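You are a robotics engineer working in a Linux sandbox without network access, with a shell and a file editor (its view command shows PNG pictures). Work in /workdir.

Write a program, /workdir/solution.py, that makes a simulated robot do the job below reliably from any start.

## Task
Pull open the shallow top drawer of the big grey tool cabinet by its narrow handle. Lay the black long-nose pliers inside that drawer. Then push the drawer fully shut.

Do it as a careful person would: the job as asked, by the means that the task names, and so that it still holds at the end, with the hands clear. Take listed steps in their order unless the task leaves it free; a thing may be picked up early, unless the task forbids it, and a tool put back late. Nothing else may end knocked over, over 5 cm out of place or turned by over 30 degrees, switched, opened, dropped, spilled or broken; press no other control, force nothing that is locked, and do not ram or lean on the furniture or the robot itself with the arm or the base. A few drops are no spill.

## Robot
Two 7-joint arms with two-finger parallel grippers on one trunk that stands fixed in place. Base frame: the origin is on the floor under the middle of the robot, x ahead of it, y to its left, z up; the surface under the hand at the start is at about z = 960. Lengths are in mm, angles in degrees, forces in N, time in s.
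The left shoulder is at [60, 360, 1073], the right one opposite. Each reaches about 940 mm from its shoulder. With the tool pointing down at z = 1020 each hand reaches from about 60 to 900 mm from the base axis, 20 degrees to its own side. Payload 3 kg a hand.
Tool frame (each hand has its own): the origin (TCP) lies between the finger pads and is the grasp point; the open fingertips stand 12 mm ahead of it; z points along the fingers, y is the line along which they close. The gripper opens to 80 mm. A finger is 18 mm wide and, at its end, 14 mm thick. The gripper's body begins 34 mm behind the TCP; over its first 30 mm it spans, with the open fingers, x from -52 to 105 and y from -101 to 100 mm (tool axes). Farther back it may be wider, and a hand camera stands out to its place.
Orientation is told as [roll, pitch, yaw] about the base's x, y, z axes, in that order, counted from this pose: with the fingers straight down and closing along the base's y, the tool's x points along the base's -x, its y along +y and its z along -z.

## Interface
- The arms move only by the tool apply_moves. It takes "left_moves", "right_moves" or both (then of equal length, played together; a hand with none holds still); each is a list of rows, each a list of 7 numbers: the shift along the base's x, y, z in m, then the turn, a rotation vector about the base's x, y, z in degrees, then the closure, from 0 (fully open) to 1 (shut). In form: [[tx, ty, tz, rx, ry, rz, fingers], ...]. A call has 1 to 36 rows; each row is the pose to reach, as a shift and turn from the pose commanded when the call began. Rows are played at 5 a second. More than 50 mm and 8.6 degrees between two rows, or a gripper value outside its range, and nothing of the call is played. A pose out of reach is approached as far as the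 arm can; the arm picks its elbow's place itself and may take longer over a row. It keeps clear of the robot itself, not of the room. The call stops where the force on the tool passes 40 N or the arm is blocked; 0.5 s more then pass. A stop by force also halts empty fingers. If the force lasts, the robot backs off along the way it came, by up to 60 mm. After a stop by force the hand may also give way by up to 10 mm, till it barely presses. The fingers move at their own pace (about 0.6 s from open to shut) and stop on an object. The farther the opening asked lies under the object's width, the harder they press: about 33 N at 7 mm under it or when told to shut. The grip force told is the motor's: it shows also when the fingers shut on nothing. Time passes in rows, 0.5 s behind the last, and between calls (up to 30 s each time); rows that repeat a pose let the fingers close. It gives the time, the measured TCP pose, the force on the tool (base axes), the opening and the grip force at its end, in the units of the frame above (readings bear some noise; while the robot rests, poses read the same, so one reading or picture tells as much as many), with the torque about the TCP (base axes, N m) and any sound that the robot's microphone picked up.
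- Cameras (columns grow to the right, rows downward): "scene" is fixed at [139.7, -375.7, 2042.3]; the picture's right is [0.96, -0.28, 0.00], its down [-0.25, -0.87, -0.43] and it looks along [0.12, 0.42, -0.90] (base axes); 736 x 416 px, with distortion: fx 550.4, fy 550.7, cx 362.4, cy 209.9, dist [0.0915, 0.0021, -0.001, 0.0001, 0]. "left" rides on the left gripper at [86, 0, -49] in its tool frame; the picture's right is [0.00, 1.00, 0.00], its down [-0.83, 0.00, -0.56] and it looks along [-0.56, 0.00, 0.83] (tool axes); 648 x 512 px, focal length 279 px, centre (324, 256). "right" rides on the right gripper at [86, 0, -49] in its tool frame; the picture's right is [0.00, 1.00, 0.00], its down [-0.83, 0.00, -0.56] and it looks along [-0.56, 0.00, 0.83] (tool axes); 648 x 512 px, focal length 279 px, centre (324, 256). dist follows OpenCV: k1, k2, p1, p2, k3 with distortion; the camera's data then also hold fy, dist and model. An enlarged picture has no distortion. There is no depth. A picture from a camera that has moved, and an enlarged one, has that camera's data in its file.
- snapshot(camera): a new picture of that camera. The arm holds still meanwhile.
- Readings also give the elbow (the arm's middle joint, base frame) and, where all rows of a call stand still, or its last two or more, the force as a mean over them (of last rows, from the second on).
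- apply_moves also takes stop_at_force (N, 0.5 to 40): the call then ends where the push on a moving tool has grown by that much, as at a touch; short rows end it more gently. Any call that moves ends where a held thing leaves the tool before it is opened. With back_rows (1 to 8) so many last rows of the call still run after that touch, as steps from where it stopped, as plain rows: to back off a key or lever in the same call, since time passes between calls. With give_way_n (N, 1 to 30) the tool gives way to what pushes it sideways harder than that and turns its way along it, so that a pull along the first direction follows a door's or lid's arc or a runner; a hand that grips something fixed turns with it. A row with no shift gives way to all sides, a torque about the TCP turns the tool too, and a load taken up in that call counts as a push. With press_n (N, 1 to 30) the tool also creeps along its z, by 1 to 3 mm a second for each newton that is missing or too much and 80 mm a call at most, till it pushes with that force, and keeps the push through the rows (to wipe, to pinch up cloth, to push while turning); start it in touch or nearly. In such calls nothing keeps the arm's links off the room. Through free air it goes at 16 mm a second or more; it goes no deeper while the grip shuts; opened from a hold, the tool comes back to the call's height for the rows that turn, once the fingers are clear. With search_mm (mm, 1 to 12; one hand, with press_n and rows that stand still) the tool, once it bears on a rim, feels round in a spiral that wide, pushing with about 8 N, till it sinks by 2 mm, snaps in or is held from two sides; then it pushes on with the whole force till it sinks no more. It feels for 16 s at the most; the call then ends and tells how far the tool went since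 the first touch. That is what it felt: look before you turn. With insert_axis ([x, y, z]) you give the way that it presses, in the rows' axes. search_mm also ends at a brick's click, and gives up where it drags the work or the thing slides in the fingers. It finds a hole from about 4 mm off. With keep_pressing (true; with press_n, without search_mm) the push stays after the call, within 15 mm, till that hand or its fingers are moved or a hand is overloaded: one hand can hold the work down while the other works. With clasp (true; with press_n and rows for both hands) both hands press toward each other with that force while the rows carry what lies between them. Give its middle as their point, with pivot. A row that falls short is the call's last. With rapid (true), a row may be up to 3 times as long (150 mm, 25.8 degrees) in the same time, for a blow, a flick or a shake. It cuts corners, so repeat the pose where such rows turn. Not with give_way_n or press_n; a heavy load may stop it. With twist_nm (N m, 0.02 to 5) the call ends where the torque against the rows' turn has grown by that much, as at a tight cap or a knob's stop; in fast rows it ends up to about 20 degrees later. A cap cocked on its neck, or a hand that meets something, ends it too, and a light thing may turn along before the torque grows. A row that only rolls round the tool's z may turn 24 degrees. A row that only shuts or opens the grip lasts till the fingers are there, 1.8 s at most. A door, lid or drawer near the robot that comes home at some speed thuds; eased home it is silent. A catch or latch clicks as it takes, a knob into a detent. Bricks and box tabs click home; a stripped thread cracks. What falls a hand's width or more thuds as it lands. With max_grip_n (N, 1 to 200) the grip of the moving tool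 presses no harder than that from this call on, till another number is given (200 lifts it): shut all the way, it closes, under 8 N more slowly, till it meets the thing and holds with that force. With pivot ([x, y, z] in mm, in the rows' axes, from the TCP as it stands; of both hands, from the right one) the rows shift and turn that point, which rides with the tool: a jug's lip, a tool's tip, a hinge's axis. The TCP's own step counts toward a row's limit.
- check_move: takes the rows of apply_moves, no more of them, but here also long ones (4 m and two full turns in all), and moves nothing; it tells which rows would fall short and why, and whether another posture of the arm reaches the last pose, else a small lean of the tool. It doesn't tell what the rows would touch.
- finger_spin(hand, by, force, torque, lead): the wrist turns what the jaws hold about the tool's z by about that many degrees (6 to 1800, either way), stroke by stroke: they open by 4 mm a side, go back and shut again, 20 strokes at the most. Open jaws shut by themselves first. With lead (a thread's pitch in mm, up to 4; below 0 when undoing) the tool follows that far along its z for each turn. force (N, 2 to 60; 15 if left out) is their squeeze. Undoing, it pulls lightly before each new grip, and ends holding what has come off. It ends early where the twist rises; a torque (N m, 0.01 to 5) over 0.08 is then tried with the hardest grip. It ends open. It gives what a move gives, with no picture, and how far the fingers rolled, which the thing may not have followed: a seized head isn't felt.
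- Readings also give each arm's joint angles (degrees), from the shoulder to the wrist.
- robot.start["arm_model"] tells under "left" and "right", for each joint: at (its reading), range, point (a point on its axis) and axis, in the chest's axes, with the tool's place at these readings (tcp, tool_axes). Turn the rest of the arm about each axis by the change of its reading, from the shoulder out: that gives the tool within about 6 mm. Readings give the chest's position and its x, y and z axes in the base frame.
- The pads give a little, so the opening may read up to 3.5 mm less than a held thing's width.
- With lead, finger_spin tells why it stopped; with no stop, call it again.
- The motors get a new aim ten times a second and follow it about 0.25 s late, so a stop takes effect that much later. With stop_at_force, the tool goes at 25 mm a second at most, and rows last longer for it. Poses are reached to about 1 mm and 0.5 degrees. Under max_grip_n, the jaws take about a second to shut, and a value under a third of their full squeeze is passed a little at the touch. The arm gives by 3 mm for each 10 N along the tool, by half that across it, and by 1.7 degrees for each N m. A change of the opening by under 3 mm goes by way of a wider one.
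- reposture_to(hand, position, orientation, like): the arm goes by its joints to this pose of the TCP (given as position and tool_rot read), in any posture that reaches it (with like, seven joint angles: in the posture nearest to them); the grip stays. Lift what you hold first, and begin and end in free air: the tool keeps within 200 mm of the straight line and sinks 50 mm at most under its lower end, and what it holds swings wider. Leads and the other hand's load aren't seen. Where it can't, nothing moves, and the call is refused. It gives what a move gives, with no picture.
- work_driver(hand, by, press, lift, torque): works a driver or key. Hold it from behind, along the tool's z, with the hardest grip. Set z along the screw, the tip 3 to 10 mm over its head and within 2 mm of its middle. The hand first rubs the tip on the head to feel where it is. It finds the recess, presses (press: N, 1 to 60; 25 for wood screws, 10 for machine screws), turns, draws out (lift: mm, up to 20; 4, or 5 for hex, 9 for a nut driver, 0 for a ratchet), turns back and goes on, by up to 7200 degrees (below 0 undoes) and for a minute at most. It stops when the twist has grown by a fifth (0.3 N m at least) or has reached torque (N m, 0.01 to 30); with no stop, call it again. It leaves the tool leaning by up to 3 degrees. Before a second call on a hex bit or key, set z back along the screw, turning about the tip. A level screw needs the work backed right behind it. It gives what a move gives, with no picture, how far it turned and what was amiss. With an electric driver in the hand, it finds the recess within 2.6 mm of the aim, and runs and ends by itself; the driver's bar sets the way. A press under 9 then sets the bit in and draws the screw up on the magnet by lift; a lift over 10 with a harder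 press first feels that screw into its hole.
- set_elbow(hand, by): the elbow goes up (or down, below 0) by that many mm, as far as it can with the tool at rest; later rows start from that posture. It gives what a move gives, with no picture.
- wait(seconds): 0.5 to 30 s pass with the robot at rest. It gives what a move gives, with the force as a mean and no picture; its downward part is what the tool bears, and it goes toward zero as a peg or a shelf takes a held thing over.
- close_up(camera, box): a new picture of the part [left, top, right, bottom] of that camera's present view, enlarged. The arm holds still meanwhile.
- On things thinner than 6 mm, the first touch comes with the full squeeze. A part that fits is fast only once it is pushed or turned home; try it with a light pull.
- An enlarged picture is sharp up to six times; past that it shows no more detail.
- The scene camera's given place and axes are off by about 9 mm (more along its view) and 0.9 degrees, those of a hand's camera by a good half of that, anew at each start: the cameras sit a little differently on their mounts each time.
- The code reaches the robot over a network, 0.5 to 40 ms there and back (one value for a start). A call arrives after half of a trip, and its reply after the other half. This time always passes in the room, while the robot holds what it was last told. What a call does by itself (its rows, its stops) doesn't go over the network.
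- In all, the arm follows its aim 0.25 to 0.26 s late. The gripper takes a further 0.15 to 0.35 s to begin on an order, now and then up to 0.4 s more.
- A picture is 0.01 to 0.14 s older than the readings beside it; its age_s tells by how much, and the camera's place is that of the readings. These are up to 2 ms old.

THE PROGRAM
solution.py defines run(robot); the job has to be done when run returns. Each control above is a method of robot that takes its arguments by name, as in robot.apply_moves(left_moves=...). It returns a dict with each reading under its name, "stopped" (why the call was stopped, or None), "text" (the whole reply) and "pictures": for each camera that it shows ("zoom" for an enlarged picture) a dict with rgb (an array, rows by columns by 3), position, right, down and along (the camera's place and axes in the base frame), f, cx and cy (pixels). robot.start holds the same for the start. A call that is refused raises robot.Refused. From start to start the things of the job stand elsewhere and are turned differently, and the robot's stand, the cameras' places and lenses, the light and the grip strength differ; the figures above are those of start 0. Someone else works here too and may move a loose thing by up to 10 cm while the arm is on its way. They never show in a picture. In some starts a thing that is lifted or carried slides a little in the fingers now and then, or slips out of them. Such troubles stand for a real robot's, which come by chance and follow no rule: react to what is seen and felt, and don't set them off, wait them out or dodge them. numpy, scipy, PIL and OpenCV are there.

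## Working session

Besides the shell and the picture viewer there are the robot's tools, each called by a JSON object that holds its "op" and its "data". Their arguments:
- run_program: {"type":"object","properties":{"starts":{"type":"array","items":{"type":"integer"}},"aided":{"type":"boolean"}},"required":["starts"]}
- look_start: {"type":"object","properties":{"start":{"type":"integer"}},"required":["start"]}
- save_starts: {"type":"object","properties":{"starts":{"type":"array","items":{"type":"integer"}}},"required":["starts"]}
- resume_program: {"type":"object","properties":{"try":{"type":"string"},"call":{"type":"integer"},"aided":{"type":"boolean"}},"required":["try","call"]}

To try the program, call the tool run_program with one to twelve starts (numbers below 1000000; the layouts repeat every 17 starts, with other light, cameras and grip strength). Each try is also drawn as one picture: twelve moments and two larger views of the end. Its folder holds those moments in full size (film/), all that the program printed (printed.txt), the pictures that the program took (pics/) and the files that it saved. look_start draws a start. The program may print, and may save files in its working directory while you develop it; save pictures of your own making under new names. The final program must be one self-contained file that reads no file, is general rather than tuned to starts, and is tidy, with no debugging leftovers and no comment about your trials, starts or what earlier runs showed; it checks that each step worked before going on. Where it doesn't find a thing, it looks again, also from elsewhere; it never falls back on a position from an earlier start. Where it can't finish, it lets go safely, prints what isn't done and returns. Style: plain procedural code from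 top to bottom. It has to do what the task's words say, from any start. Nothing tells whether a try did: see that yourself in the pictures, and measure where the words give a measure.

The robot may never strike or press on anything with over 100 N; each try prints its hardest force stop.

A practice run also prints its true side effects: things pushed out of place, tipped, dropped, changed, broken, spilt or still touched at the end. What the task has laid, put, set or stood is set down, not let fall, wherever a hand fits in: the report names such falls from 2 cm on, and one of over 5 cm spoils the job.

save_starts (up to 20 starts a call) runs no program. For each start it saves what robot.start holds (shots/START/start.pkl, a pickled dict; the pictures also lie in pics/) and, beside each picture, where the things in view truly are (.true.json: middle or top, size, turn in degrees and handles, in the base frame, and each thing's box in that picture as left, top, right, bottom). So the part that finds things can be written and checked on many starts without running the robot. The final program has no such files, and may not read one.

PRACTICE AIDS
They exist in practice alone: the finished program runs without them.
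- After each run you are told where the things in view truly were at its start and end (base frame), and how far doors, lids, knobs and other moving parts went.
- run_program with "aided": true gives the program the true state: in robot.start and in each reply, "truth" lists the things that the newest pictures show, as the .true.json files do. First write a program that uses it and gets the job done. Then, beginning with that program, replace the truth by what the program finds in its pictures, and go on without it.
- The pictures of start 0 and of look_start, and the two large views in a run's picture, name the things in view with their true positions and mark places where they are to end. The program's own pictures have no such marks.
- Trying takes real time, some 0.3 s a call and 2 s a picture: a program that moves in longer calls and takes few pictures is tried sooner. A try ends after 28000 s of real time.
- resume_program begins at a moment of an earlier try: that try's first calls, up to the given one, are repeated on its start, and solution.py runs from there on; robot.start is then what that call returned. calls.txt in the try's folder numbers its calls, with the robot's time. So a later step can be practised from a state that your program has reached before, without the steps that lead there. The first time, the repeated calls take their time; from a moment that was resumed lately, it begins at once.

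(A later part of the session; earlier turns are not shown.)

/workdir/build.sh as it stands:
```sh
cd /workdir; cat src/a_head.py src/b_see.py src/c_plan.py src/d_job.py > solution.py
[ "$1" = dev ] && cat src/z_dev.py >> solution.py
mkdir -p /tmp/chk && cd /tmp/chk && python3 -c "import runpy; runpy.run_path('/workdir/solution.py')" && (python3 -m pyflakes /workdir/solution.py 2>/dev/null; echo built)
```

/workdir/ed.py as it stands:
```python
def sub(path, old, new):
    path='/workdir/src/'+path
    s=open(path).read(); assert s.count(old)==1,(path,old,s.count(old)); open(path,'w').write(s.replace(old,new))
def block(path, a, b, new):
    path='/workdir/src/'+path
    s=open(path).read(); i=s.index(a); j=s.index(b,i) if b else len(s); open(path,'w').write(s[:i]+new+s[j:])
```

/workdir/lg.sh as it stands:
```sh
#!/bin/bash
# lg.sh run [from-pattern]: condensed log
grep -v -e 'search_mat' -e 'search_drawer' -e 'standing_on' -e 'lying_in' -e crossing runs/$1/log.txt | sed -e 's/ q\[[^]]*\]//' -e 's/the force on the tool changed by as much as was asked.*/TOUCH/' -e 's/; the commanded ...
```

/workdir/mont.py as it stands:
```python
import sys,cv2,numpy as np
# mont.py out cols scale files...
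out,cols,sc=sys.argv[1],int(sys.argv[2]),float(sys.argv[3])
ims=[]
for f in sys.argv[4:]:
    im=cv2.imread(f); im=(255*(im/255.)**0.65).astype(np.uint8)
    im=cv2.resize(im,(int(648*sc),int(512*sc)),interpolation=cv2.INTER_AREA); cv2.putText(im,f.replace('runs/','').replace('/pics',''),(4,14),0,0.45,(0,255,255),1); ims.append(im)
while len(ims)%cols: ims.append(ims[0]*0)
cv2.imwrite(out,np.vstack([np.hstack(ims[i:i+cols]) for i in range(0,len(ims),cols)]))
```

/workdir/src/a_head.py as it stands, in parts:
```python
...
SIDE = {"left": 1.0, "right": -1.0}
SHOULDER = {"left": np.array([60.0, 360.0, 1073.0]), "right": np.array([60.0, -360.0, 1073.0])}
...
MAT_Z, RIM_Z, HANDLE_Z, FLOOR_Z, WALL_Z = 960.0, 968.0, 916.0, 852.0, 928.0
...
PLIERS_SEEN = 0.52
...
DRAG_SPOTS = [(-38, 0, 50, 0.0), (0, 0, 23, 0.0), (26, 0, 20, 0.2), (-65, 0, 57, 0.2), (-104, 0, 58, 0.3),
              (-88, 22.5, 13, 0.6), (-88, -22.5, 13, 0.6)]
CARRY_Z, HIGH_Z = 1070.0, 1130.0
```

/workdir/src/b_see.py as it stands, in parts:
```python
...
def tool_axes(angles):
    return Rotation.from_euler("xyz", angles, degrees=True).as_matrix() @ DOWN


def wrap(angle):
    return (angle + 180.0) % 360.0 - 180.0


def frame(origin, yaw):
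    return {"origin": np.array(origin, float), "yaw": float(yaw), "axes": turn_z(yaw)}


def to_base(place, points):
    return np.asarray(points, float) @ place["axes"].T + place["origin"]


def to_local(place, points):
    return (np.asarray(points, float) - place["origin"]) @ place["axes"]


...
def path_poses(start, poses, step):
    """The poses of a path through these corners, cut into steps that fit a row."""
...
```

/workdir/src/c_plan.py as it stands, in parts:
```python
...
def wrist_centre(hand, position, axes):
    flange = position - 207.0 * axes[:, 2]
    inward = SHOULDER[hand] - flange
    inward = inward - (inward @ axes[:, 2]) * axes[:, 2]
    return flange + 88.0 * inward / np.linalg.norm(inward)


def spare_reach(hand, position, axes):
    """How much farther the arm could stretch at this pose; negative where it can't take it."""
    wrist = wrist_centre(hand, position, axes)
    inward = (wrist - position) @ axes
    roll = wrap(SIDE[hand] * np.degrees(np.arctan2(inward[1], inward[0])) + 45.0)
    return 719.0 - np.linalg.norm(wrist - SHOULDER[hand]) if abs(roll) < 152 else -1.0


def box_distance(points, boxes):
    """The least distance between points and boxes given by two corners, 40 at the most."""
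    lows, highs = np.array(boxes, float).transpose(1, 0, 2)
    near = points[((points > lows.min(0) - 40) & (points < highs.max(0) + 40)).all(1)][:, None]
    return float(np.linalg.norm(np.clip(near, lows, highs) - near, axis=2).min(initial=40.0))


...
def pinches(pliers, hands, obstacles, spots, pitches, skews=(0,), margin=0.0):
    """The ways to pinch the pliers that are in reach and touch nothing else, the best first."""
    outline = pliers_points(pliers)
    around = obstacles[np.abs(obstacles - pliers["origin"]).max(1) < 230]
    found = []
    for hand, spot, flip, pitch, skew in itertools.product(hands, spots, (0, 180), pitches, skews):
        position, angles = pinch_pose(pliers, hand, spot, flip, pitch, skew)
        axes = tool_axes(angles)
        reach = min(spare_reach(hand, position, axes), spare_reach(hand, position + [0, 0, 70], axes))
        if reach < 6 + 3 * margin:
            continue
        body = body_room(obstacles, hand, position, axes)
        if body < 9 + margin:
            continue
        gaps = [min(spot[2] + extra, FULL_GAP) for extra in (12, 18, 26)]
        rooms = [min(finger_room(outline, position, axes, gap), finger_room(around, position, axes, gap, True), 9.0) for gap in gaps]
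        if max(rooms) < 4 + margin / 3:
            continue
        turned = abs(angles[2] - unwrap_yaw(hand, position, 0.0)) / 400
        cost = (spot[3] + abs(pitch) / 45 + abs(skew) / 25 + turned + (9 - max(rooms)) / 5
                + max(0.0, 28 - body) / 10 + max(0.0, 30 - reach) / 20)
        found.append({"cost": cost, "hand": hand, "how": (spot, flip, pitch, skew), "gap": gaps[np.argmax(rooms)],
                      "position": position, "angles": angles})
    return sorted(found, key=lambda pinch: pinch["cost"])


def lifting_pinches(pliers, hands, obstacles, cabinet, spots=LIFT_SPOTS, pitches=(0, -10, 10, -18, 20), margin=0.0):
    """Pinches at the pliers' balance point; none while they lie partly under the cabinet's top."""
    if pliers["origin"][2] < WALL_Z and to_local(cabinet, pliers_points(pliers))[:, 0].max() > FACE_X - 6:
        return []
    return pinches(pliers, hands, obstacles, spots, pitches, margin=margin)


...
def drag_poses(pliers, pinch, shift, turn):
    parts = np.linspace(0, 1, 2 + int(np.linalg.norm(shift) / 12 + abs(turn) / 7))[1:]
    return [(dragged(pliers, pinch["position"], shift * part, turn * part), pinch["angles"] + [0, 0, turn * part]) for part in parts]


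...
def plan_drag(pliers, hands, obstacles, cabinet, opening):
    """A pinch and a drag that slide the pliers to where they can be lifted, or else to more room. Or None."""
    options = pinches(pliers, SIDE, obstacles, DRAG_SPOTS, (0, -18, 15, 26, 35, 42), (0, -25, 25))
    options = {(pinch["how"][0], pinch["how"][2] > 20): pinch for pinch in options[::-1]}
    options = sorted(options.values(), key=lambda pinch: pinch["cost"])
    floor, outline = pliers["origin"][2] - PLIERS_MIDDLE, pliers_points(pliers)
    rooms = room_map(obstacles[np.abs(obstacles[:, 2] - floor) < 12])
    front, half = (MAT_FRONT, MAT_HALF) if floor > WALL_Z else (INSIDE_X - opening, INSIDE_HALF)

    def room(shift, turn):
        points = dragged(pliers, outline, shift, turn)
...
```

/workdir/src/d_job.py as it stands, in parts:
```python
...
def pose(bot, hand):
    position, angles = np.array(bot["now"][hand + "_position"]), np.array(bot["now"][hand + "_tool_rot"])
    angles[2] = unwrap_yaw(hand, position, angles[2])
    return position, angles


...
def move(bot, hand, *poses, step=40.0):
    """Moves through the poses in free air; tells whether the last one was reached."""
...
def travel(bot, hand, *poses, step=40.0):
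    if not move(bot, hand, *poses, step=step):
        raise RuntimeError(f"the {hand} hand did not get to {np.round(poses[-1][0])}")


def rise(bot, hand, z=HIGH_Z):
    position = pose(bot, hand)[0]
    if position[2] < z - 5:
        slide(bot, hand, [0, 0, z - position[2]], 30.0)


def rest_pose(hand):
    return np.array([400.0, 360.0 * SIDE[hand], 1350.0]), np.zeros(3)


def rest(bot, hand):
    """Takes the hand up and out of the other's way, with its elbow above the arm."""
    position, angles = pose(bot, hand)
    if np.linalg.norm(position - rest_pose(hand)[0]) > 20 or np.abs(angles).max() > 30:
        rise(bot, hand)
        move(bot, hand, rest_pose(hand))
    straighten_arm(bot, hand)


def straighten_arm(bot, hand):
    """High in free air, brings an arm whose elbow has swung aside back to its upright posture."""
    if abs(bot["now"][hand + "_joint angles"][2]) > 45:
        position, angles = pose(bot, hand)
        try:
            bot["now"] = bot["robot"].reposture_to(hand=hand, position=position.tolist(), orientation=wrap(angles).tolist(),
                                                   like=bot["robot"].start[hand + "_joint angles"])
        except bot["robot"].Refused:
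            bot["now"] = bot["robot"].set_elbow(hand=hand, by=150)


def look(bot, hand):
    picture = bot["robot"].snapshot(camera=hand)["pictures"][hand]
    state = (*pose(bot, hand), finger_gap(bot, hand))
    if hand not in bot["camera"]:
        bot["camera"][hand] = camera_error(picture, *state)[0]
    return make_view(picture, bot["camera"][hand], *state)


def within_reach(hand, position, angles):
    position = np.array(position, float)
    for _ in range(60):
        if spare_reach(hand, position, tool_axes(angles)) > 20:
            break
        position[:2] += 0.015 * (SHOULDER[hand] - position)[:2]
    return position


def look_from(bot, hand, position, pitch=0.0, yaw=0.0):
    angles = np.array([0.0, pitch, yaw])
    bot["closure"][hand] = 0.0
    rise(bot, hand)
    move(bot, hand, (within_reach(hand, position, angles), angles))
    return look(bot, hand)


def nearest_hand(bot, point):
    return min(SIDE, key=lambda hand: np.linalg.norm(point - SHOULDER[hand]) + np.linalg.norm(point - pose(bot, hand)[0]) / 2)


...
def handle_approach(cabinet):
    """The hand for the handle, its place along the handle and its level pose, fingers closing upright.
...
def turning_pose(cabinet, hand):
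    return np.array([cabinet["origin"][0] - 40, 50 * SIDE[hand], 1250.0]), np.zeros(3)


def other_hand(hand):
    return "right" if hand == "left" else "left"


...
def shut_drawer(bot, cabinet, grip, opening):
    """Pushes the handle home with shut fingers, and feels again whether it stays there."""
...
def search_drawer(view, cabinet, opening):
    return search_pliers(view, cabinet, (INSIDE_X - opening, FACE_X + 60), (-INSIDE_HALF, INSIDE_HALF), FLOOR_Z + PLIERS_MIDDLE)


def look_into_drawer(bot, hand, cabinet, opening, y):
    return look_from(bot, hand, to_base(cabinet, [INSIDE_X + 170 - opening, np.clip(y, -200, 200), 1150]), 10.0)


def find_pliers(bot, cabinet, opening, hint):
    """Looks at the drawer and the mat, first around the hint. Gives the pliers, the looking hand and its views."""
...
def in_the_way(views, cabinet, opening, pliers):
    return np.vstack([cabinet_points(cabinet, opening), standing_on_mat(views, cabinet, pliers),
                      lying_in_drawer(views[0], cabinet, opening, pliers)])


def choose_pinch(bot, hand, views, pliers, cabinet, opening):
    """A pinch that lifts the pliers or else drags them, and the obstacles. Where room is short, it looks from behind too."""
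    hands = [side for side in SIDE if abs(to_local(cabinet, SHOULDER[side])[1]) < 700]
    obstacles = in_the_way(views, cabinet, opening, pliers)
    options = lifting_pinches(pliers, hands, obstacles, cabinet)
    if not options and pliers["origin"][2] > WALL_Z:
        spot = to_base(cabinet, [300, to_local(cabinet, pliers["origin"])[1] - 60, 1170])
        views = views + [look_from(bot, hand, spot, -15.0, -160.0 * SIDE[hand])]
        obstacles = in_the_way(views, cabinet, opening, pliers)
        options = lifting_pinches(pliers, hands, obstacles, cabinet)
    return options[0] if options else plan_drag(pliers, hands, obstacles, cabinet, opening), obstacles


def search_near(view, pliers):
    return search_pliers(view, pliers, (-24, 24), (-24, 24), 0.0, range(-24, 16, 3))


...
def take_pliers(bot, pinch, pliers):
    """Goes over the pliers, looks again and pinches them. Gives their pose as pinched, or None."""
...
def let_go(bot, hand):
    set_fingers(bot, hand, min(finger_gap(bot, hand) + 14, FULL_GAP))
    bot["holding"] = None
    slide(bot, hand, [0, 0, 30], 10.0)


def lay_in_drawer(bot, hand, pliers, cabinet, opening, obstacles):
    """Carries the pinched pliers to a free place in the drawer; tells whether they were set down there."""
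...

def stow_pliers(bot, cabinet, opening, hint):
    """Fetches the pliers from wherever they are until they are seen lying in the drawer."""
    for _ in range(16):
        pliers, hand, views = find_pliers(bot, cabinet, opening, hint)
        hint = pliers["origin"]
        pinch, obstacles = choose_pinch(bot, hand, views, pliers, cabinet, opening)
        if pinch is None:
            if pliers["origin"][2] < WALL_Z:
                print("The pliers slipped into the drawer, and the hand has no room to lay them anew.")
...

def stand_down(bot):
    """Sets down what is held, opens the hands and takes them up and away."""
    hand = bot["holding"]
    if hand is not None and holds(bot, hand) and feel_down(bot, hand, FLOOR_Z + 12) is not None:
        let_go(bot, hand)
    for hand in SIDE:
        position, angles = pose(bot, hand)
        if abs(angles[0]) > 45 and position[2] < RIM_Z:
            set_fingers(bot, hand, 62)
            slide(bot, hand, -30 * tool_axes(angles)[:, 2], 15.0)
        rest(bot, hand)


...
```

```bash
cd /workdir && cat > ev.sh <<'E'
#!/bin/bash
# ev.sh run: the pliers phase in brief
./lg.sh $1 400 | sed -n '/open_drawer/,/touch_handle/p' | grep -e '\*' -e 'held thing' -e truth -e 'reach' -e 'stops so far' -e blocked -e 'would meet' | grep -v -e plan_carry -e 'lifting_pinches -> \[\]' | awk '/#truth/{if($0==l)next; l=$0} {print}' | sed -e 's/, {cost.*//' -e 's/origin://' -e 's/, arr.*//' -e 's/, \[view.*//' -e 's/  */ /g' -e 's/position:\[[^]]*\], //' | cut -c1-${2:-170}
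E
chmod +x ev.sh; ./ev.sh 015_start3; echo; ./ev.sh 015_start0 | grep -e drag -e lifting -e truth; echo; ./ev.sh 015_start2 | head -50
```

```text
*open_drawer -> 288.20
 #truth [820.0, 166.0, 966.0] yaw 9.0 tilt 0 pivot [856.0, 181.0, 960.0] open 0.3
*find_pliers -> [{[856.8 181.8 966.5], yaw:8.38, spread:0.00, score:0.83}, left
*plan_drag -> {cost:2.02, hand:left, how:[[-88, -22.50, 13, 0.60], 0, -18, 0], gap:31, angles:[ 0. -18. 8.4], drag:[[ 0. -45. 0.], -30]}
 *search_near -> {[863.3 182.4 966.5], yaw:7.89, spread:2.75, score:0.79}
 *feel_down -> 0.31
 *search_near -> {[858.4 178.9 966.5], yaw:6.31, spread:1.97, score:0.70}
*take_pliers -> {[863.3 182.4 966.5], yaw:7.89, spread:2.75, score:0.79}
 #truth [814.0, 123.0, 966.0] yaw -23.0 tilt 0 pivot [853.0, 117.0, 960.0] open 0.8
*find_pliers -> [{[855.2 115.9 966.5], yaw:-23.61, spread:0.89, score:0.78}, left
*lifting_pinches -> [{cost:1.94, hand:left, how:[[-38, 0, 50, 0.00], 180, 20, 0], gap:76, angles:[ 0. 20. -203.6]}
 97.8 l n21 [762.0, 187.1, 1175.6] [0.1, 3.8, -42.0] F[-0.5, 0.2, 0.1] g79.6 ['left hand out of reach, approached as far as the arm can: row 7 (row 7: the arm is stretche
*take_pliers -> None
*find_pliers -> [{[853.3 118. 966.5], yaw:-23.46, spread:0.89, score:0.78}, left
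*lifting_pinches -> [{cost:1.67, hand:left, how:[[-38, 0, 50, 0.00], 180, 20, 0], gap:76, angles:[ 0. 20. -203.5]}
 110.8 l n21 [759.0, 173.2, 1174.6] [-0.1, 3.7, -43.7] F[0.2, 0.5, -1.0] g79.6 ['left hand out of reach, approached as far as the arm can: row 7 (row 7: the arm is stretc
*take_pliers -> None
*find_pliers -> [{[855. 117.1 966.5], yaw:-23.58, spread:0.91, score:0.77}, left
*lifting_pinches -> [{cost:1.47, hand:left, how:[[-38, 0, 50, 0.00], 180, 20, 0], gap:76, angles:[ 0. 20. -203.6]}
 122.2 l n21 [757.1, 175.8, 1175.2] [0.2, 4.4, -43.8] F[-0.1, 0.5, -0.1] g79.6 ['left hand out of reach, approached as far as the arm can: row 7 (row 7: the arm is stretc
*take_pliers -> None
*find_pliers -> [{[855.5 115.9 966.5], yaw:-23.55, spread:1.13, score:0.76}, left
*lifting_pinches -> [{cost:1.56, hand:left, how:[[-38, 0, 50, 0.00], 180, 20, 0], gap:76, angles:[ 0. 20. -203.6]}
 134.8 l n21 [758.6, 176.0, 1176.9] [0.2, 3.7, -40.1] F[0.4, -1.3, -0.2] g79.6 ['left hand out of reach, approached as far as the arm can: row 6 (row 6: the arm is stretc
*take_pliers -> None
*find_pliers -> [{[853.4 117.5 966.5], yaw:-23.44, spread:0.93, score:0.77}, left
*lifting_pinches -> [{cost:1.72, hand:left, how:[[-38, 0, 50, 0.00], 180, 20, 0], gap:76, angles:[ 0. 20. -203.4]}
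 147.4 l n21 [756.8, 174.6, 1177.3] [-0.1, 3.7, -39.8] F[-0.7, 0.3, 0.5] g79.6 ['left hand out of reach, approached as far as the arm can: row 6 (row 6: the arm is stretc
*take_pliers -> None
*find_pliers -> [{[853.9 117.3 966.5], yaw:-23.60, spread:0.56, score:0.76}, left
*lifting_pinches -> [{cost:1.75, hand:left, how:[[-38, 0, 50, 0.00], 180, 20, 0], gap:76, angles:[ 0. 20. -203.6]}
 160.4 l n21 [757.9, 176.8, 1177.8] [0.0, 3.8, -39.9] F[0.2, 0.3, 1.2] g79.6 ['left hand out of reach, approached as far as the arm can: row 6 (row 6: the arm is stretche
*take_pliers -> None
*find_pliers -> [{[854.2 116.7 966.5], yaw:-23.50, spread:0.89, score:0.77}, left
*lifting_pinches -> [{cost:1.82, hand:left, how:[[-38, 0, 50, 0.00], 180, 20, 0], gap:76, angles:[ 0. 20. -203.5]}
 172.6 l n21 [757.0, 175.3, 1177.4] [0.1, 3.9, -43.6] F[0.5, 0.0, 0.0] g79.6 ['left hand out of reach, approached as far as the arm can: row 7 (row 7: the arm is stretche
*take_pliers -> None
*find_pliers -> [{[853.9 116.8 966.5], yaw:-23.57, spread:0.98, score:0.76}, left
*lifting_pinches -> [{cost:1.79, hand:left, how:[[-38, 0, 50, 0.00], 180, 20, 0], gap:76, angles:[ 0. 20. -203.6]}
 187.1 l n21 [757.5, 176.7, 1178.5] [0.1, 3.8, -40.1] F[-0.3, -0.4, 0.6] g79.6 ['left hand out of reach, approached as far as the arm can: row 6 (row 6: the arm is stretc
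*take_pliers -> None
*find_pliers -> [{[853.6 117.5 966.5], yaw:-23.69, spread:0.95, score:0.77}, left
*lifting_pinches -> [{cost:1.71, hand:left, how:[[-38, 0, 50, 0.00], 180, 20, 0], gap:76, angles:[ 0. 20. -203.7]}
 200.3 l n21 [759.4, 175.3, 1173.6] [0.1, 4.2, -47.7] F[0.3, -0.1, -0.5] g79.6 ['left hand out of reach, approached as far as the arm can: row 7 (row 7: the arm is stretc
*take_pliers -> None
*find_pliers -> [{[853.2 118.2 966.5], yaw:-23.96, spread:1.70, score:0.76}, left
*lifting_pinches -> [{cost:1.59, hand:left, how:[[-38, 0, 50, 0.00], 180, 20, 0], gap:76, angles:[ 0. 20. -204.]}
 213.1 l n21 [759.3, 176.5, 1174.3] [0.2, 4.0, -45.6] F[0.2, -1.0, -1.0] g79.6 ['left hand out of reach, approached as far as the arm can: row 7 (row 7: the arm is stretc
*take_pliers -> None
*find_pliers -> [{[853.6 117.4 966.5], yaw:-23.46, spread:1.04, score:0.77}, left
*lifting_pinches -> [{cost:1.74, hand:left, how:[[-38, 0, 50, 0.00], 180, 20, 0], gap:76, angles:[ 0. 20. -203.5]}
 224.0 l n21 [756.4, 175.6, 1178.5] [0.0, 4.0, -40.2] F[0.4, 0.2, -1.1] g79.6 ['left hand out of reach, approached as far as the arm can: row 6 (row 6: the arm is stretch
*take_pliers -> None
*find_pliers -> [{[855.4 115.2 966.5], yaw:-23.66, spread:1.15, score:0.77}, left
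*lifting_pinches -> [{cost:1.37, hand:left, how:[[-38, 0, 50, 0.00], 180, 20, 0], gap:76, angles:[ 0. 20. -203.7]}
 238.3 l n21 [757.1, 178.1, 1180.1] [0.0, 3.6, -36.5] F[0.5, -1.1, -0.9] g79.6 ['left hand out of reach, approached as far as the arm can: row 6 (row 6: the arm is stretc
*take_pliers -> None
*find_pliers -> [{[854.1 118. 966.5], yaw:-23.39, spread:0.84, score:0.77}, left
*lifting_pinches -> [{cost:1.72, hand:left, how:[[-38, 0, 50, 0.00], 0, -10, 0], gap:76, angles:[ 0. -10. -23.4]}
 *search_near -> {[855.5 115.8 966.5], yaw:-23.82, spread:1.23, score:0.82}
 *feel_down -> 0.22
 *search_near -> {[863.3 112. 966.5], yaw:-23.72, spread:1.96, score:0.73}
*take_pliers -> {[855.5 115.8 966.5], yaw:-23.82, spread:1.23, score:0.82}
 *plan_laying -> [[443.9 -39.7 865.6], [ 0. -8. -180.3]]
 *feel_down -> -0.20
*lay_in_drawer -> True
 #truth [459.0, -30.0, 858.0] yaw -179.0 tilt 0 pivot [421.0, -40.0, 853.0] open -0.0
*touch_handle -> -288.31

 #truth [592.0, 161.0, 966.0] yaw -180.0 tilt 0 pivot [554.0, 152.0, 960.0] open -0.0
*plan_drag -> {cost:0.77, hand:left, how:[[-88, 22.50, 13, 0.60], 180, 0, 0], gap:31, angles:[0. 0. 0.2], drag:[[ 30. -15. 0.], 0]}
 #truth [621.0, 147.0, 966.0] yaw -178.0 tilt 0 pivot [584.0, 137.0, 960.0] open 1.1
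*lifting_pinches -> [{cost:0.10, hand:right, how:[[-38, 0, 50, 0.00], 180, 0, 0], gap:76, angles:[0. 0. 1.2]}
 #truth [353.0, -32.0, 858.0] yaw 180.0 tilt 0 pivot [315.0, -41.0, 853.0] open -0.0

*open_drawer -> 289.00
 #truth [916.0, -246.0, 966.0] yaw 170.0 tilt 0 pivot [877.0, -248.0, 960.0] open -0.0
*find_pliers -> [{[ 878.6 -247.8 966.5], yaw:168.91, spread:0.00, score:0.78}, right
*plan_drag -> {cost:0.81, hand:right, how:[[0, 0, 23, 0.00], 180, -18, 0], gap:49, angles:[ 0. -18. -11.1], drag:[[-120. 0. 0.], 0]}
 *search_near -> {[ 878.3 -248.2 966.5], yaw:169.51, spread:0.00, score:0.81}
 *feel_down -> 0.41
 #truth [855.0, -204.0, 966.0] yaw -154.0 tilt 0 pivot [825.0, -229.0, 960.0] open 12.2
 *search_near -> {[ 851.5 -220.3 966.5], yaw:-160.40, spread:19.42, score:0.39}
*take_pliers -> None
 #truth [855.0, -204.0, 966.0] yaw -154.0 tilt 0 pivot [825.0, -229.0, 960.0] open 12.4
*find_pliers -> [{[ 826.1 -227.5 966.5], yaw:-160.51, spread:13.30, score:0.76}, right
*lifting_pinches -> [{cost:1.15, hand:right, how:[[-38, 0, 50, 0.00], 180, -18, 0], gap:76, angles:[ 0. -18. 19.5]}
 *search_near -> {[ 826.2 -228.8 966.5], yaw:-160.49, spread:12.70, score:0.83}
 *feel_down -> 0.51
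 *search_near -> {[ 834.3 -225.4 966.5], yaw:-160.55, spread:17.81, score:0.65}
*take_pliers -> {[ 826.2 -228.8 966.5], yaw:-160.49, spread:12.70, score:0.83}
 *plan_laying -> [[ 493.1 -388. 866.8], [ 0. -8. 0.1]]
 107.2 r n20 [494.0, -386.8, 924.1] [0.2, -7.3, 0.1] F[0.7, -0.2, -0.4] g0.1 ['heard: thud', 'stopped in row 20 (right hand): the held thing left the tool
*lay_in_drawer -> False
 #truth [496.0, -352.0, 863.0] yaw -161.0 tilt 150 pivot [459.0, -359.0, 872.0] open 15.2
*find_pliers -> [{[ 457.4 -355.8 858.5], yaw:-154.69, spread:16.39, score:0.64}, right
*lifting_pinches -> [{cost:1.85, hand:right, how:[[-38, 0, 50, 0.00], 180, 10, 0], gap:76, angles:[ 0. 10. 25.3]}
 *search_near -> {[ 461. -355.9 858.5], yaw:-153.00, spread:12.47, score:0.66}
 *feel_down -> 22.32
*take_pliers -> None
 #truth [495.0, -351.0, 863.0] yaw -160.0 tilt 149 pivot [458.0, -360.0, 872.0] open 13.4
*find_pliers -> [{[ 456.9 -357.7 858.5], yaw:-154.90, spread:11.46, score:0.65}, right
*lifting_pinches -> [{cost:1.21, hand:right, how:[[-38, 0, 50, 0.00], 180, 10, 0], gap:76, angles:[ 0. 10. 25.1]}
 *search_near -> {[ 461.1 -356.7 858.5], yaw:-151.80, spread:12.00, score:0.65}
 *feel_down -> 22.82
*take_pliers -> None
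 #truth [495.0, -351.0, 863.0] yaw -160.0 tilt 149 pivot [458.0, -360.0, 872.0] open 12.6
*find_pliers -> [{[ 457.5 -357.9 858.5], yaw:-154.97, spread:10.58, score:0.66}, right
*lifting_pinches -> [{cost:1.11, hand:right, how:[[-38, 0, 50, 0.00], 180, 10, 0], gap:76, angles:[ 0. 10. 25.]}
 *search_near -> {[ 461.1 -356.9 858.5], yaw:-151.14, spread:12.88, score:0.63}
 *feel_down -> 21.82
*take_pliers -> None
 #truth [495.0, -351.0, 863.0] yaw -159.0 tilt 148 pivot [457.0, -360.0, 872.0] open 11.2
*find_pliers -> [{[ 454.5 -357.8 858.5], yaw:-155.83, spread:9.62, score:0.62}, right
*lifting_pinches -> [{cost:1.11, hand:right, how:[[-38, 0, 50, 0.00], 180, 10, 0], gap:76, angles:[ 0. 10. 24.2]}
 *search_near -> {[ 460.6 -356.3 858.5], yaw:-153.02, spread:8.78, score:0.65}
 *feel_down -> 21.82
*take_pliers -> None
 #truth [494.0, -350.0, 863.0] yaw -159.0 tilt 148 pivot [457.0, -360.0, 872.0] open 10.3
*find_pliers -> [{[ 456. -357.8 858.5], yaw:-155.19, spread:8.07, score:0.65}, right
*lifting_pinches -> [{cost:1.17, hand:right, how:[[-38, 0, 50, 0.00], 180, 10, 0], gap:76, angles:[ 0. 10. 24.8]}
 *search_near -> {[ 461. -357.7 858.5], yaw:-151.02, spread:9.76, score:0.62}
 *feel_down -> 23.12
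*take_pliers -> None
 #truth [494.0, -350.0, 863.0] yaw -159.0 tilt 147 pivot [457.0, -360.0, 871.0] open 9.0
```

```bash
cd /workdir && grep -n "held thing\|107\.2\|10[89]\.[0-9] " runs/015_start2/calls.txt | head -5 | cut -c1-150; grep -m3 -n "find_cabinet\|touch_handle" runs/015_start2/log.txt | cut -c1-200; ls runs/015_start2/pics/*right.png | sed -n 12,20p | xargs -n1 basename | tr '\n' ' '; ./ev.sh 015_start2 | tail -12; ./lg.sh 015_start2 | grep -B8 'held thing' | cut -c1-140
```

```text
52:52 107.2 s apply_moves
53:53 109.1 s apply_moves
7:*find_cabinet -> {origin:[ 582.  -477.8    0. ], yaw:0.13, score:0.55}
14:  *touch_handle -> 4.29
057_right.png 063_right.png 069_right.png 071_right.png 074_right.png 077_right.png 084_right.png 086_right.png 088_right.png  #truth [493.0, -354.0, 862.0] yaw -153.0 tilt 148 pivot [456.0, -368.0, 868.0] open -0.0
*find_pliers -> [{[ 455.7 -367.4 858.5], yaw:-152.09, spread:1.06, score:0.65}, right
*plan_drag -> {cost:1.62, hand:right, how:[[-65, 0, 57, 0.20], 180, 0, 0], gap:80.00, angles:[ 0. 0. 27.9], drag:[[ 0. -45. 0.], 0]}
 *search_near -> {[ 456.9 -367.2 858.5], yaw:-153.27, spread:9.19, score:0.54}
 *feel_down -> 12.10
*take_pliers -> None
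 #truth [493.0, -357.0, 862.0] yaw -152.0 tilt 152 pivot [457.0, -371.0, 867.0] open -0.0
*find_pliers -> [{[ 454.9 -369.8 858.5], yaw:-149.08, spread:3.04, score:0.60}, right
*plan_drag -> {cost:1.43, hand:right, how:[[-65, 0, 57, 0.20], 180, 0, 0], gap:80.00, angles:[ 0. 0. 30.9], drag:[[ 0. -45. 0.], 0]}
 *search_near -> {[ 458.5 -369.5 858.5], yaw:-148.79, spread:1.72, score:0.64}
 *feel_down -> 21.70
*take_pliers -> None
      99.7 r n9 [863.4, -216.2, 974.7] [0.1, -18.4, 19.4] F[-0.9, -0.1, 0.8] g75.7 ["stopped in row 9 (right hand): TOUCH
  *feel_down -> 0.51
  #truth [855.0, -204.0, 966.0] yaw -154.0 tilt 0 pivot [825.0, -229.0, 960.0] open 12.4
  *search_near -> {origin:[ 834.3 -225.4  966.5], yaw:-160.55, spread:17.81, score:0.65}
      102.0 r n3 [863.5, -216.3, 974.8] [0.2, -18.4, 19.4] F[0.9, -0.8, 1.3] g52.3 
*take_pliers -> {origin:[ 826.2 -228.8  966.5], yaw:-160.49, spread:12.70, score:0.83}
  *plan_laying -> [[ 493.1 -388.   866.8], [ 0.  -8.   0.1]]
  *plan_carry -> [[[ 863.5 -216.3 1002.8], [  0.2 -18.4  19.4]], [[ 591.  -342.8 1002.8], [0.00, -18.40, 0.13]], [[ 493.1 -388.  1002.8], [ 
      107.2 r n20 [494.0, -386.8, 924.1] [0.2, -7.3, 0.1] F[0.7, -0.2, -0.4] g0.1 ['heard: thud', 'stopped in row 20 (right hand): the held 
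```

```bash
cd /workdir && python3 mont.py v1.png 2 0.9 runs/015_start2/pics/{057,063}_right.png; cat src/a_head.py src/b_see.py src/c_plan.py src/d_job.py > solution.py && cat >> solution.py <<'E'

def run(robot):
    bot = {"robot": robot, "now": robot.start, "closure": {"left": 0.0, "right": 0.0}, "camera": {}, "holding": None}
    cabinet = frame([586.3, -477.8, 0], 0.13)
    shut_drawer(bot, cabinet, handle_approach(cabinet), 289.0)
E
```

```text
(no output)
```

{"op": "resume_program", "data": {"try": "015_start2", "call": 53}}

```text
start 2: the program ran to its end; ended at 148 s after 13 calls; force stops 0; side effects: none; picture: runs/016_start2/film.png
truly, at the start (base frame, mm): top tool cabinet drawer middle [751.0, -480.0, 872.0], slid to 0.0 (shut 0.0, open 375.0); long-nose pliers middle [916.0, -246.0, 966.0], turned 170.0 degrees; hand brush middle [710.0, -588.0, 999.0], turned -90.0 degrees
truly, at the end (base frame, mm): top tool cabinet drawer middle [751.0, -480.0, 872.0], slid to -0.0 (shut 0.0, open 375.0); long-nose pliers middle [788.0, -383.0, 858.0], turned 178.0 degrees
truly, parts that move: top tool cabinet drawer slides from 0 (shut) to 375 (open) mm: 0 at the start, 0 to 289 on the way, -0 at the end; parts scale tare button slides from 0 (shut) to 2 (open) mm: -0 at the start, -0 to -0 on the way, -0 at the end; second tool cabinet drawer slides from 0 (shut) to 375 (open) mm: 0 at the start, 0 to 0 on the way, 0 at the end; pliers handle turns from 0 (shut) to 30 (open) degrees: -0 at the start, -0 to 11.8 on the way, -0 at the end; third tool cabinet drawer slides from 0 (shut) to 375 (open) mm: 0 at the start, 0 to 0 on the way, 0 at the end; fourth tool cabinet drawer slides from 0 (shut) to 375 (open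) mm: 0 at the start, 0 to 0 on the way, 0 at the end; top right small parts cabinet drawer slides from 0 (shut) to 117 (open) mm: 0 at the start, 0 to 0 on the way, 0 at the end; middle right small parts cabinet drawer slides from 0 (shut) to 117 (open) mm: 0 at the start, 0 to 0 on the way, 0 at the end
```

View /workdir/v1.png

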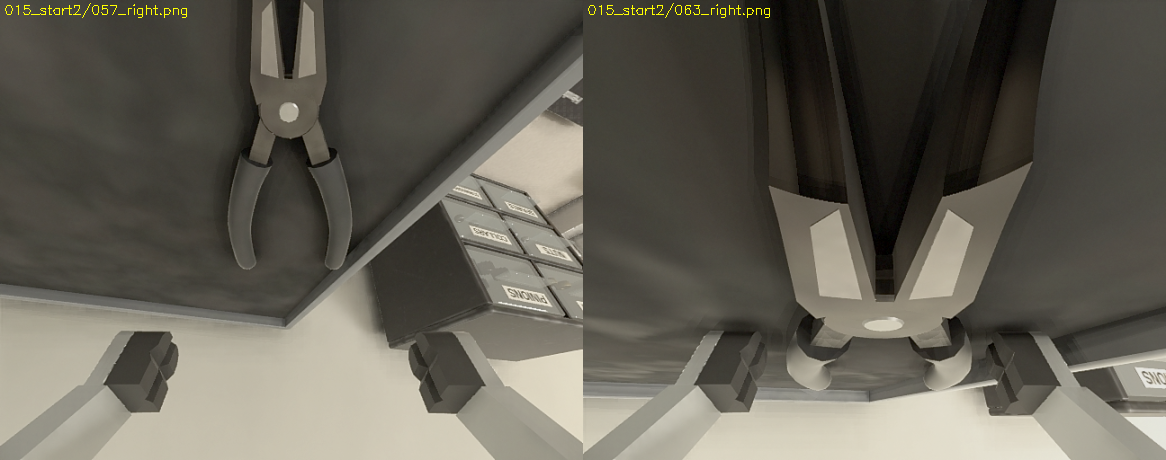

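```bash
cd /workdir && tail -18 runs/016_start2/calls.txt; ls runs/016_start2 runs/016_start2/film runs/016_start2/pics | head -50 | tr '\n' ' '; sed -n 45,54p runs/015_start2/calls.txt
```

```text
49 99.2 s apply_moves
50 99.2 s snapshot
51 101.5 s apply_moves
52 106.7 s apply_moves
53 109.4 s apply_moves
54 111.3 s apply_moves
55 113.6 s apply_moves
56 118.5 s apply_moves
57 122.2 s apply_moves
58 125.3 s apply_moves
59 126.4 s apply_moves
60 131.1 s apply_moves
61 136.0 s apply_moves
62 136.9 s apply_moves
63 139.2 s apply_moves
64 140.2 s apply_moves
65 144.9 s apply_moves
66 148.2 s apply_moves
runs/016_start2: calls.txt film film.png printed.txt solution.py  runs/016_start2/film: 00_0s.png 01_18s.png 02_29s.png 03_35s.png 04_46s.png 05_68s.png 06_81s.png 07_99s.png 08_114s.png 09_122s.png 10_139s.png 11_148s.png 45 93.1 s snapshot
46 94.8 s apply_moves
47 95.8 s apply_moves
48 97.4 s apply_moves
49 99.7 s apply_moves
50 99.7 s snapshot
51 102.0 s apply_moves
52 107.2 s apply_moves
53 109.1 s apply_moves
54 110.3 s apply_movesls: cannot access 'runs/016_start2/pics': No such file or directory
```

View /workdir/runs/016_start2/film.png

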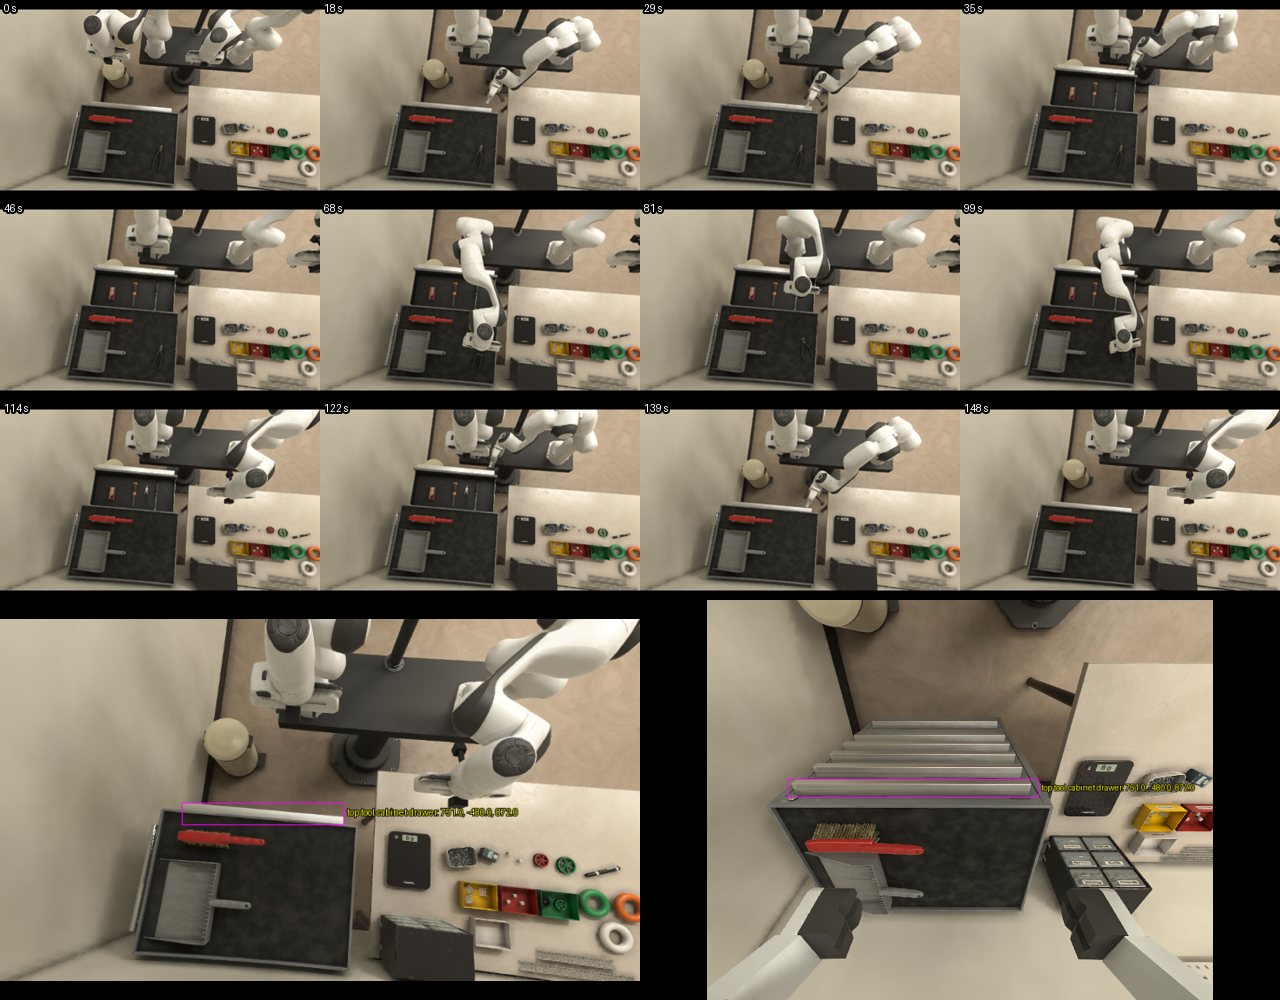

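```bash
cd /workdir
python3 - <<'E'
from ed import *
block('c_plan.py','def spare_reach','def box_distance','''def spare_length(hand, position, axes):
    return 719.0 - np.linalg.norm(wrist_centre(hand, position, axes) - SHOULDER[hand])


def spare_reach(hand, position, axes):
    """How much farther the arm could stretch at this pose; negative where it can't take it."""
    inward = (wrist_centre(hand, position, axes) - position) @ axes
    roll = wrap(SIDE[hand] * np.degrees(np.arctan2(inward[1], inward[0])) + 45.0)
    return spare_length(hand, position, axes) if abs(roll) < 152 else -1.0


def within_reach(hand, position, angles):
    """The position, drawn level toward the shoulder as far as these angles need."""
    position, axes = np.array(position, float), tool_axes(angles)
    for _ in range(120):
        if spare_length(hand, position, axes) > 20:
            break
        position[:2] += 0.005 * (SHOULDER[hand] - position)[:2]
    return position


''')
block('d_job.py','def within_reach','def nearest_hand','''def look_from(bot, hand, position, pitch=0.0, yaw=0.0):
    bot["closure"][hand] = 0.0
    swing(bot, hand, np.array(position, float), np.array([0.0, pitch, yaw]))
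    return look(bot, hand)


''')
block('d_job.py','def rest_pose','def straighten_arm','''def swing(bot, hand, position, angles):
    """Goes up, and then over everything toward this pose, never quite stretching the arm."""
    rise(bot, hand)
    path = path_poses(pose(bot, hand), [(within_reach(hand, position, angles), angles)], 38.0)[1:]
    return move(bot, hand, *[(within_reach(hand, *step), step[1]) for step in path], step=44.0)


def rest(bot, hand):
    """Takes the hand up and out of the other's way, with its elbow above the arm."""
    place = np.array([400.0, 360.0 * SIDE[hand], 1350.0])
    position, angles = pose(bot, hand)
    if np.linalg.norm(position - place) > 20 or np.abs(angles).max() > 30:
        swing(bot, hand, place, np.zeros(3))
    straighten_arm(bot, hand)


''')
sub('d_job.py','''    rise(bot, hand)
    travel(bot, hand, turning_pose(cabinet, hand))
''','''    swing(bot, hand, *turning_pose(cabinet, hand))
''')
sub('d_job.py','''    rise(bot, hand)
    over = np.append(pinch["position"][:2], HIGH_Z)
    bot["closure"][hand] = 0.0
    if not move(bot, hand, (within_reach(hand, over, angles), angles), (pinch["position"] + [0, 0, 75], angles)):
        return None
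''','''    bot["closure"][hand] = 0.0
    if not (swing(bot, hand, np.append(pinch["position"][:2], HIGH_Z), angles)
            and move(bot, hand, (pinch["position"] + [0, 0, 75], angles))):
        return None
''')
block('d_job.py','def choose_pinch','def search_near','''def choose_pinch(bot, hand, views, pliers, cabinet, opening, barred):
    """A pinch that lifts the pliers or else drags them, and the obstacles. Where room is short, it looks from behind too."""
    hands = [side for side in (hand, other_hand(hand)) if abs(to_local(cabinet, SHOULDER[side])[1]) < 700]
    obstacles = in_the_way(views, cabinet, opening, pliers)
    options = lifting_pinches(pliers, hands, np.vstack([obstacles, *barred]), cabinet)
    if not options and pliers["origin"][2] > WALL_Z:
        spot = to_base(cabinet, [300, to_local(cabinet, pliers["origin"])[1] - 60, 1170])
        obstacles = in_the_way(views + [look_from(bot, hand, spot, 15.0, -160.0 * SIDE[hand])], cabinet, opening, pliers)
        options = lifting_pinches(pliers, hands, np.vstack([obstacles, *barred]), cabinet)
    return options[0] if options else plan_drag(pliers, hands, np.vstack([obstacles, *barred]), cabinet, opening), obstacles


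''')
block('d_job.py','def stow_pliers','def stand_down','''def drag_pliers(bot, pinch, pliers):
    position, angles = pose(bot, pinch["hand"])
    move(bot, pinch["hand"], *drag_poses(pliers, {"position": position + [0, 0, 1.5], "angles": angles}, *pinch["drag"]))
    let_go(bot, pinch["hand"])


def stow_pliers(bot, cabinet, opening, hint):
    """Fetches the pliers from wherever they are until they are seen lying in the drawer."""
    barred, tries_inside = [], 0
    for _ in range(20):
        pliers, hand, views = find_pliers(bot, cabinet, opening, hint)
        if np.linalg.norm(pliers["origin"] - hint) > 15:
            barred = []
        hint, inside = pliers["origin"], pliers["origin"][2] < WALL_Z
        tries_inside += inside
        pinch, obstacles = choose_pinch(bot, hand, views, pliers, cabinet, opening, barred)
        if inside and (pinch is None or tries_inside > 4):
            print("The pliers lie in the drawer as they slipped in; the hand could not lay them anew.")
            return
        if pinch is None and not barred:
            raise RuntimeError("the hand has no room to take the pliers")
        pliers = pinch and take_pliers(bot, pinch, pliers)
        if pliers is None:
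            barred = barred + [finger_places(pinch)] if pinch else []
        elif "drag" in pinch:
            drag_pliers(bot, pinch, pliers)
            hint, barred = hint + pinch["drag"][0], []
        else:
            hand = pinch["hand"]
            laid = lay_in_drawer(bot, hand, pliers, cabinet, opening, obstacles)
            hint, barred, bot["holding"] = pose(bot, hand)[0], [], None
            if not laid:
                print("The pliers slipped out of the fingers; looking for them.")
                continue
            view = look_into_drawer(bot, hand, cabinet, opening, to_local(cabinet, hint)[1])
            if search_drawer(view, cabinet, opening)["score"] > PLIERS_SEEN:
                return
    raise RuntimeError("the pliers could not be brought into the drawer")


''')
sub('c_plan.py','''def lifting_pinches''','''def finger_places(pinch):
    """Two points that, as obstacles, bar the fingers from this pinch."""
    return pinch["position"] + np.outer([1, -1], tool_axes(pinch["angles"])[:, 1]) * (pinch["gap"] / 2 + 4) + [0, 0, 2]


def lifting_pinches''')
sub('c_plan.py','''+ turned + (9''','''+ turned + 0.3 * (hand != hands[0]) + (9''')
sub('c_plan.py','pinches(pliers, SIDE, obstacles, DRAG_SPOTS,','pinches(pliers, hands, obstacles, DRAG_SPOTS,')
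E
./build.sh dev
```

```text
built
```

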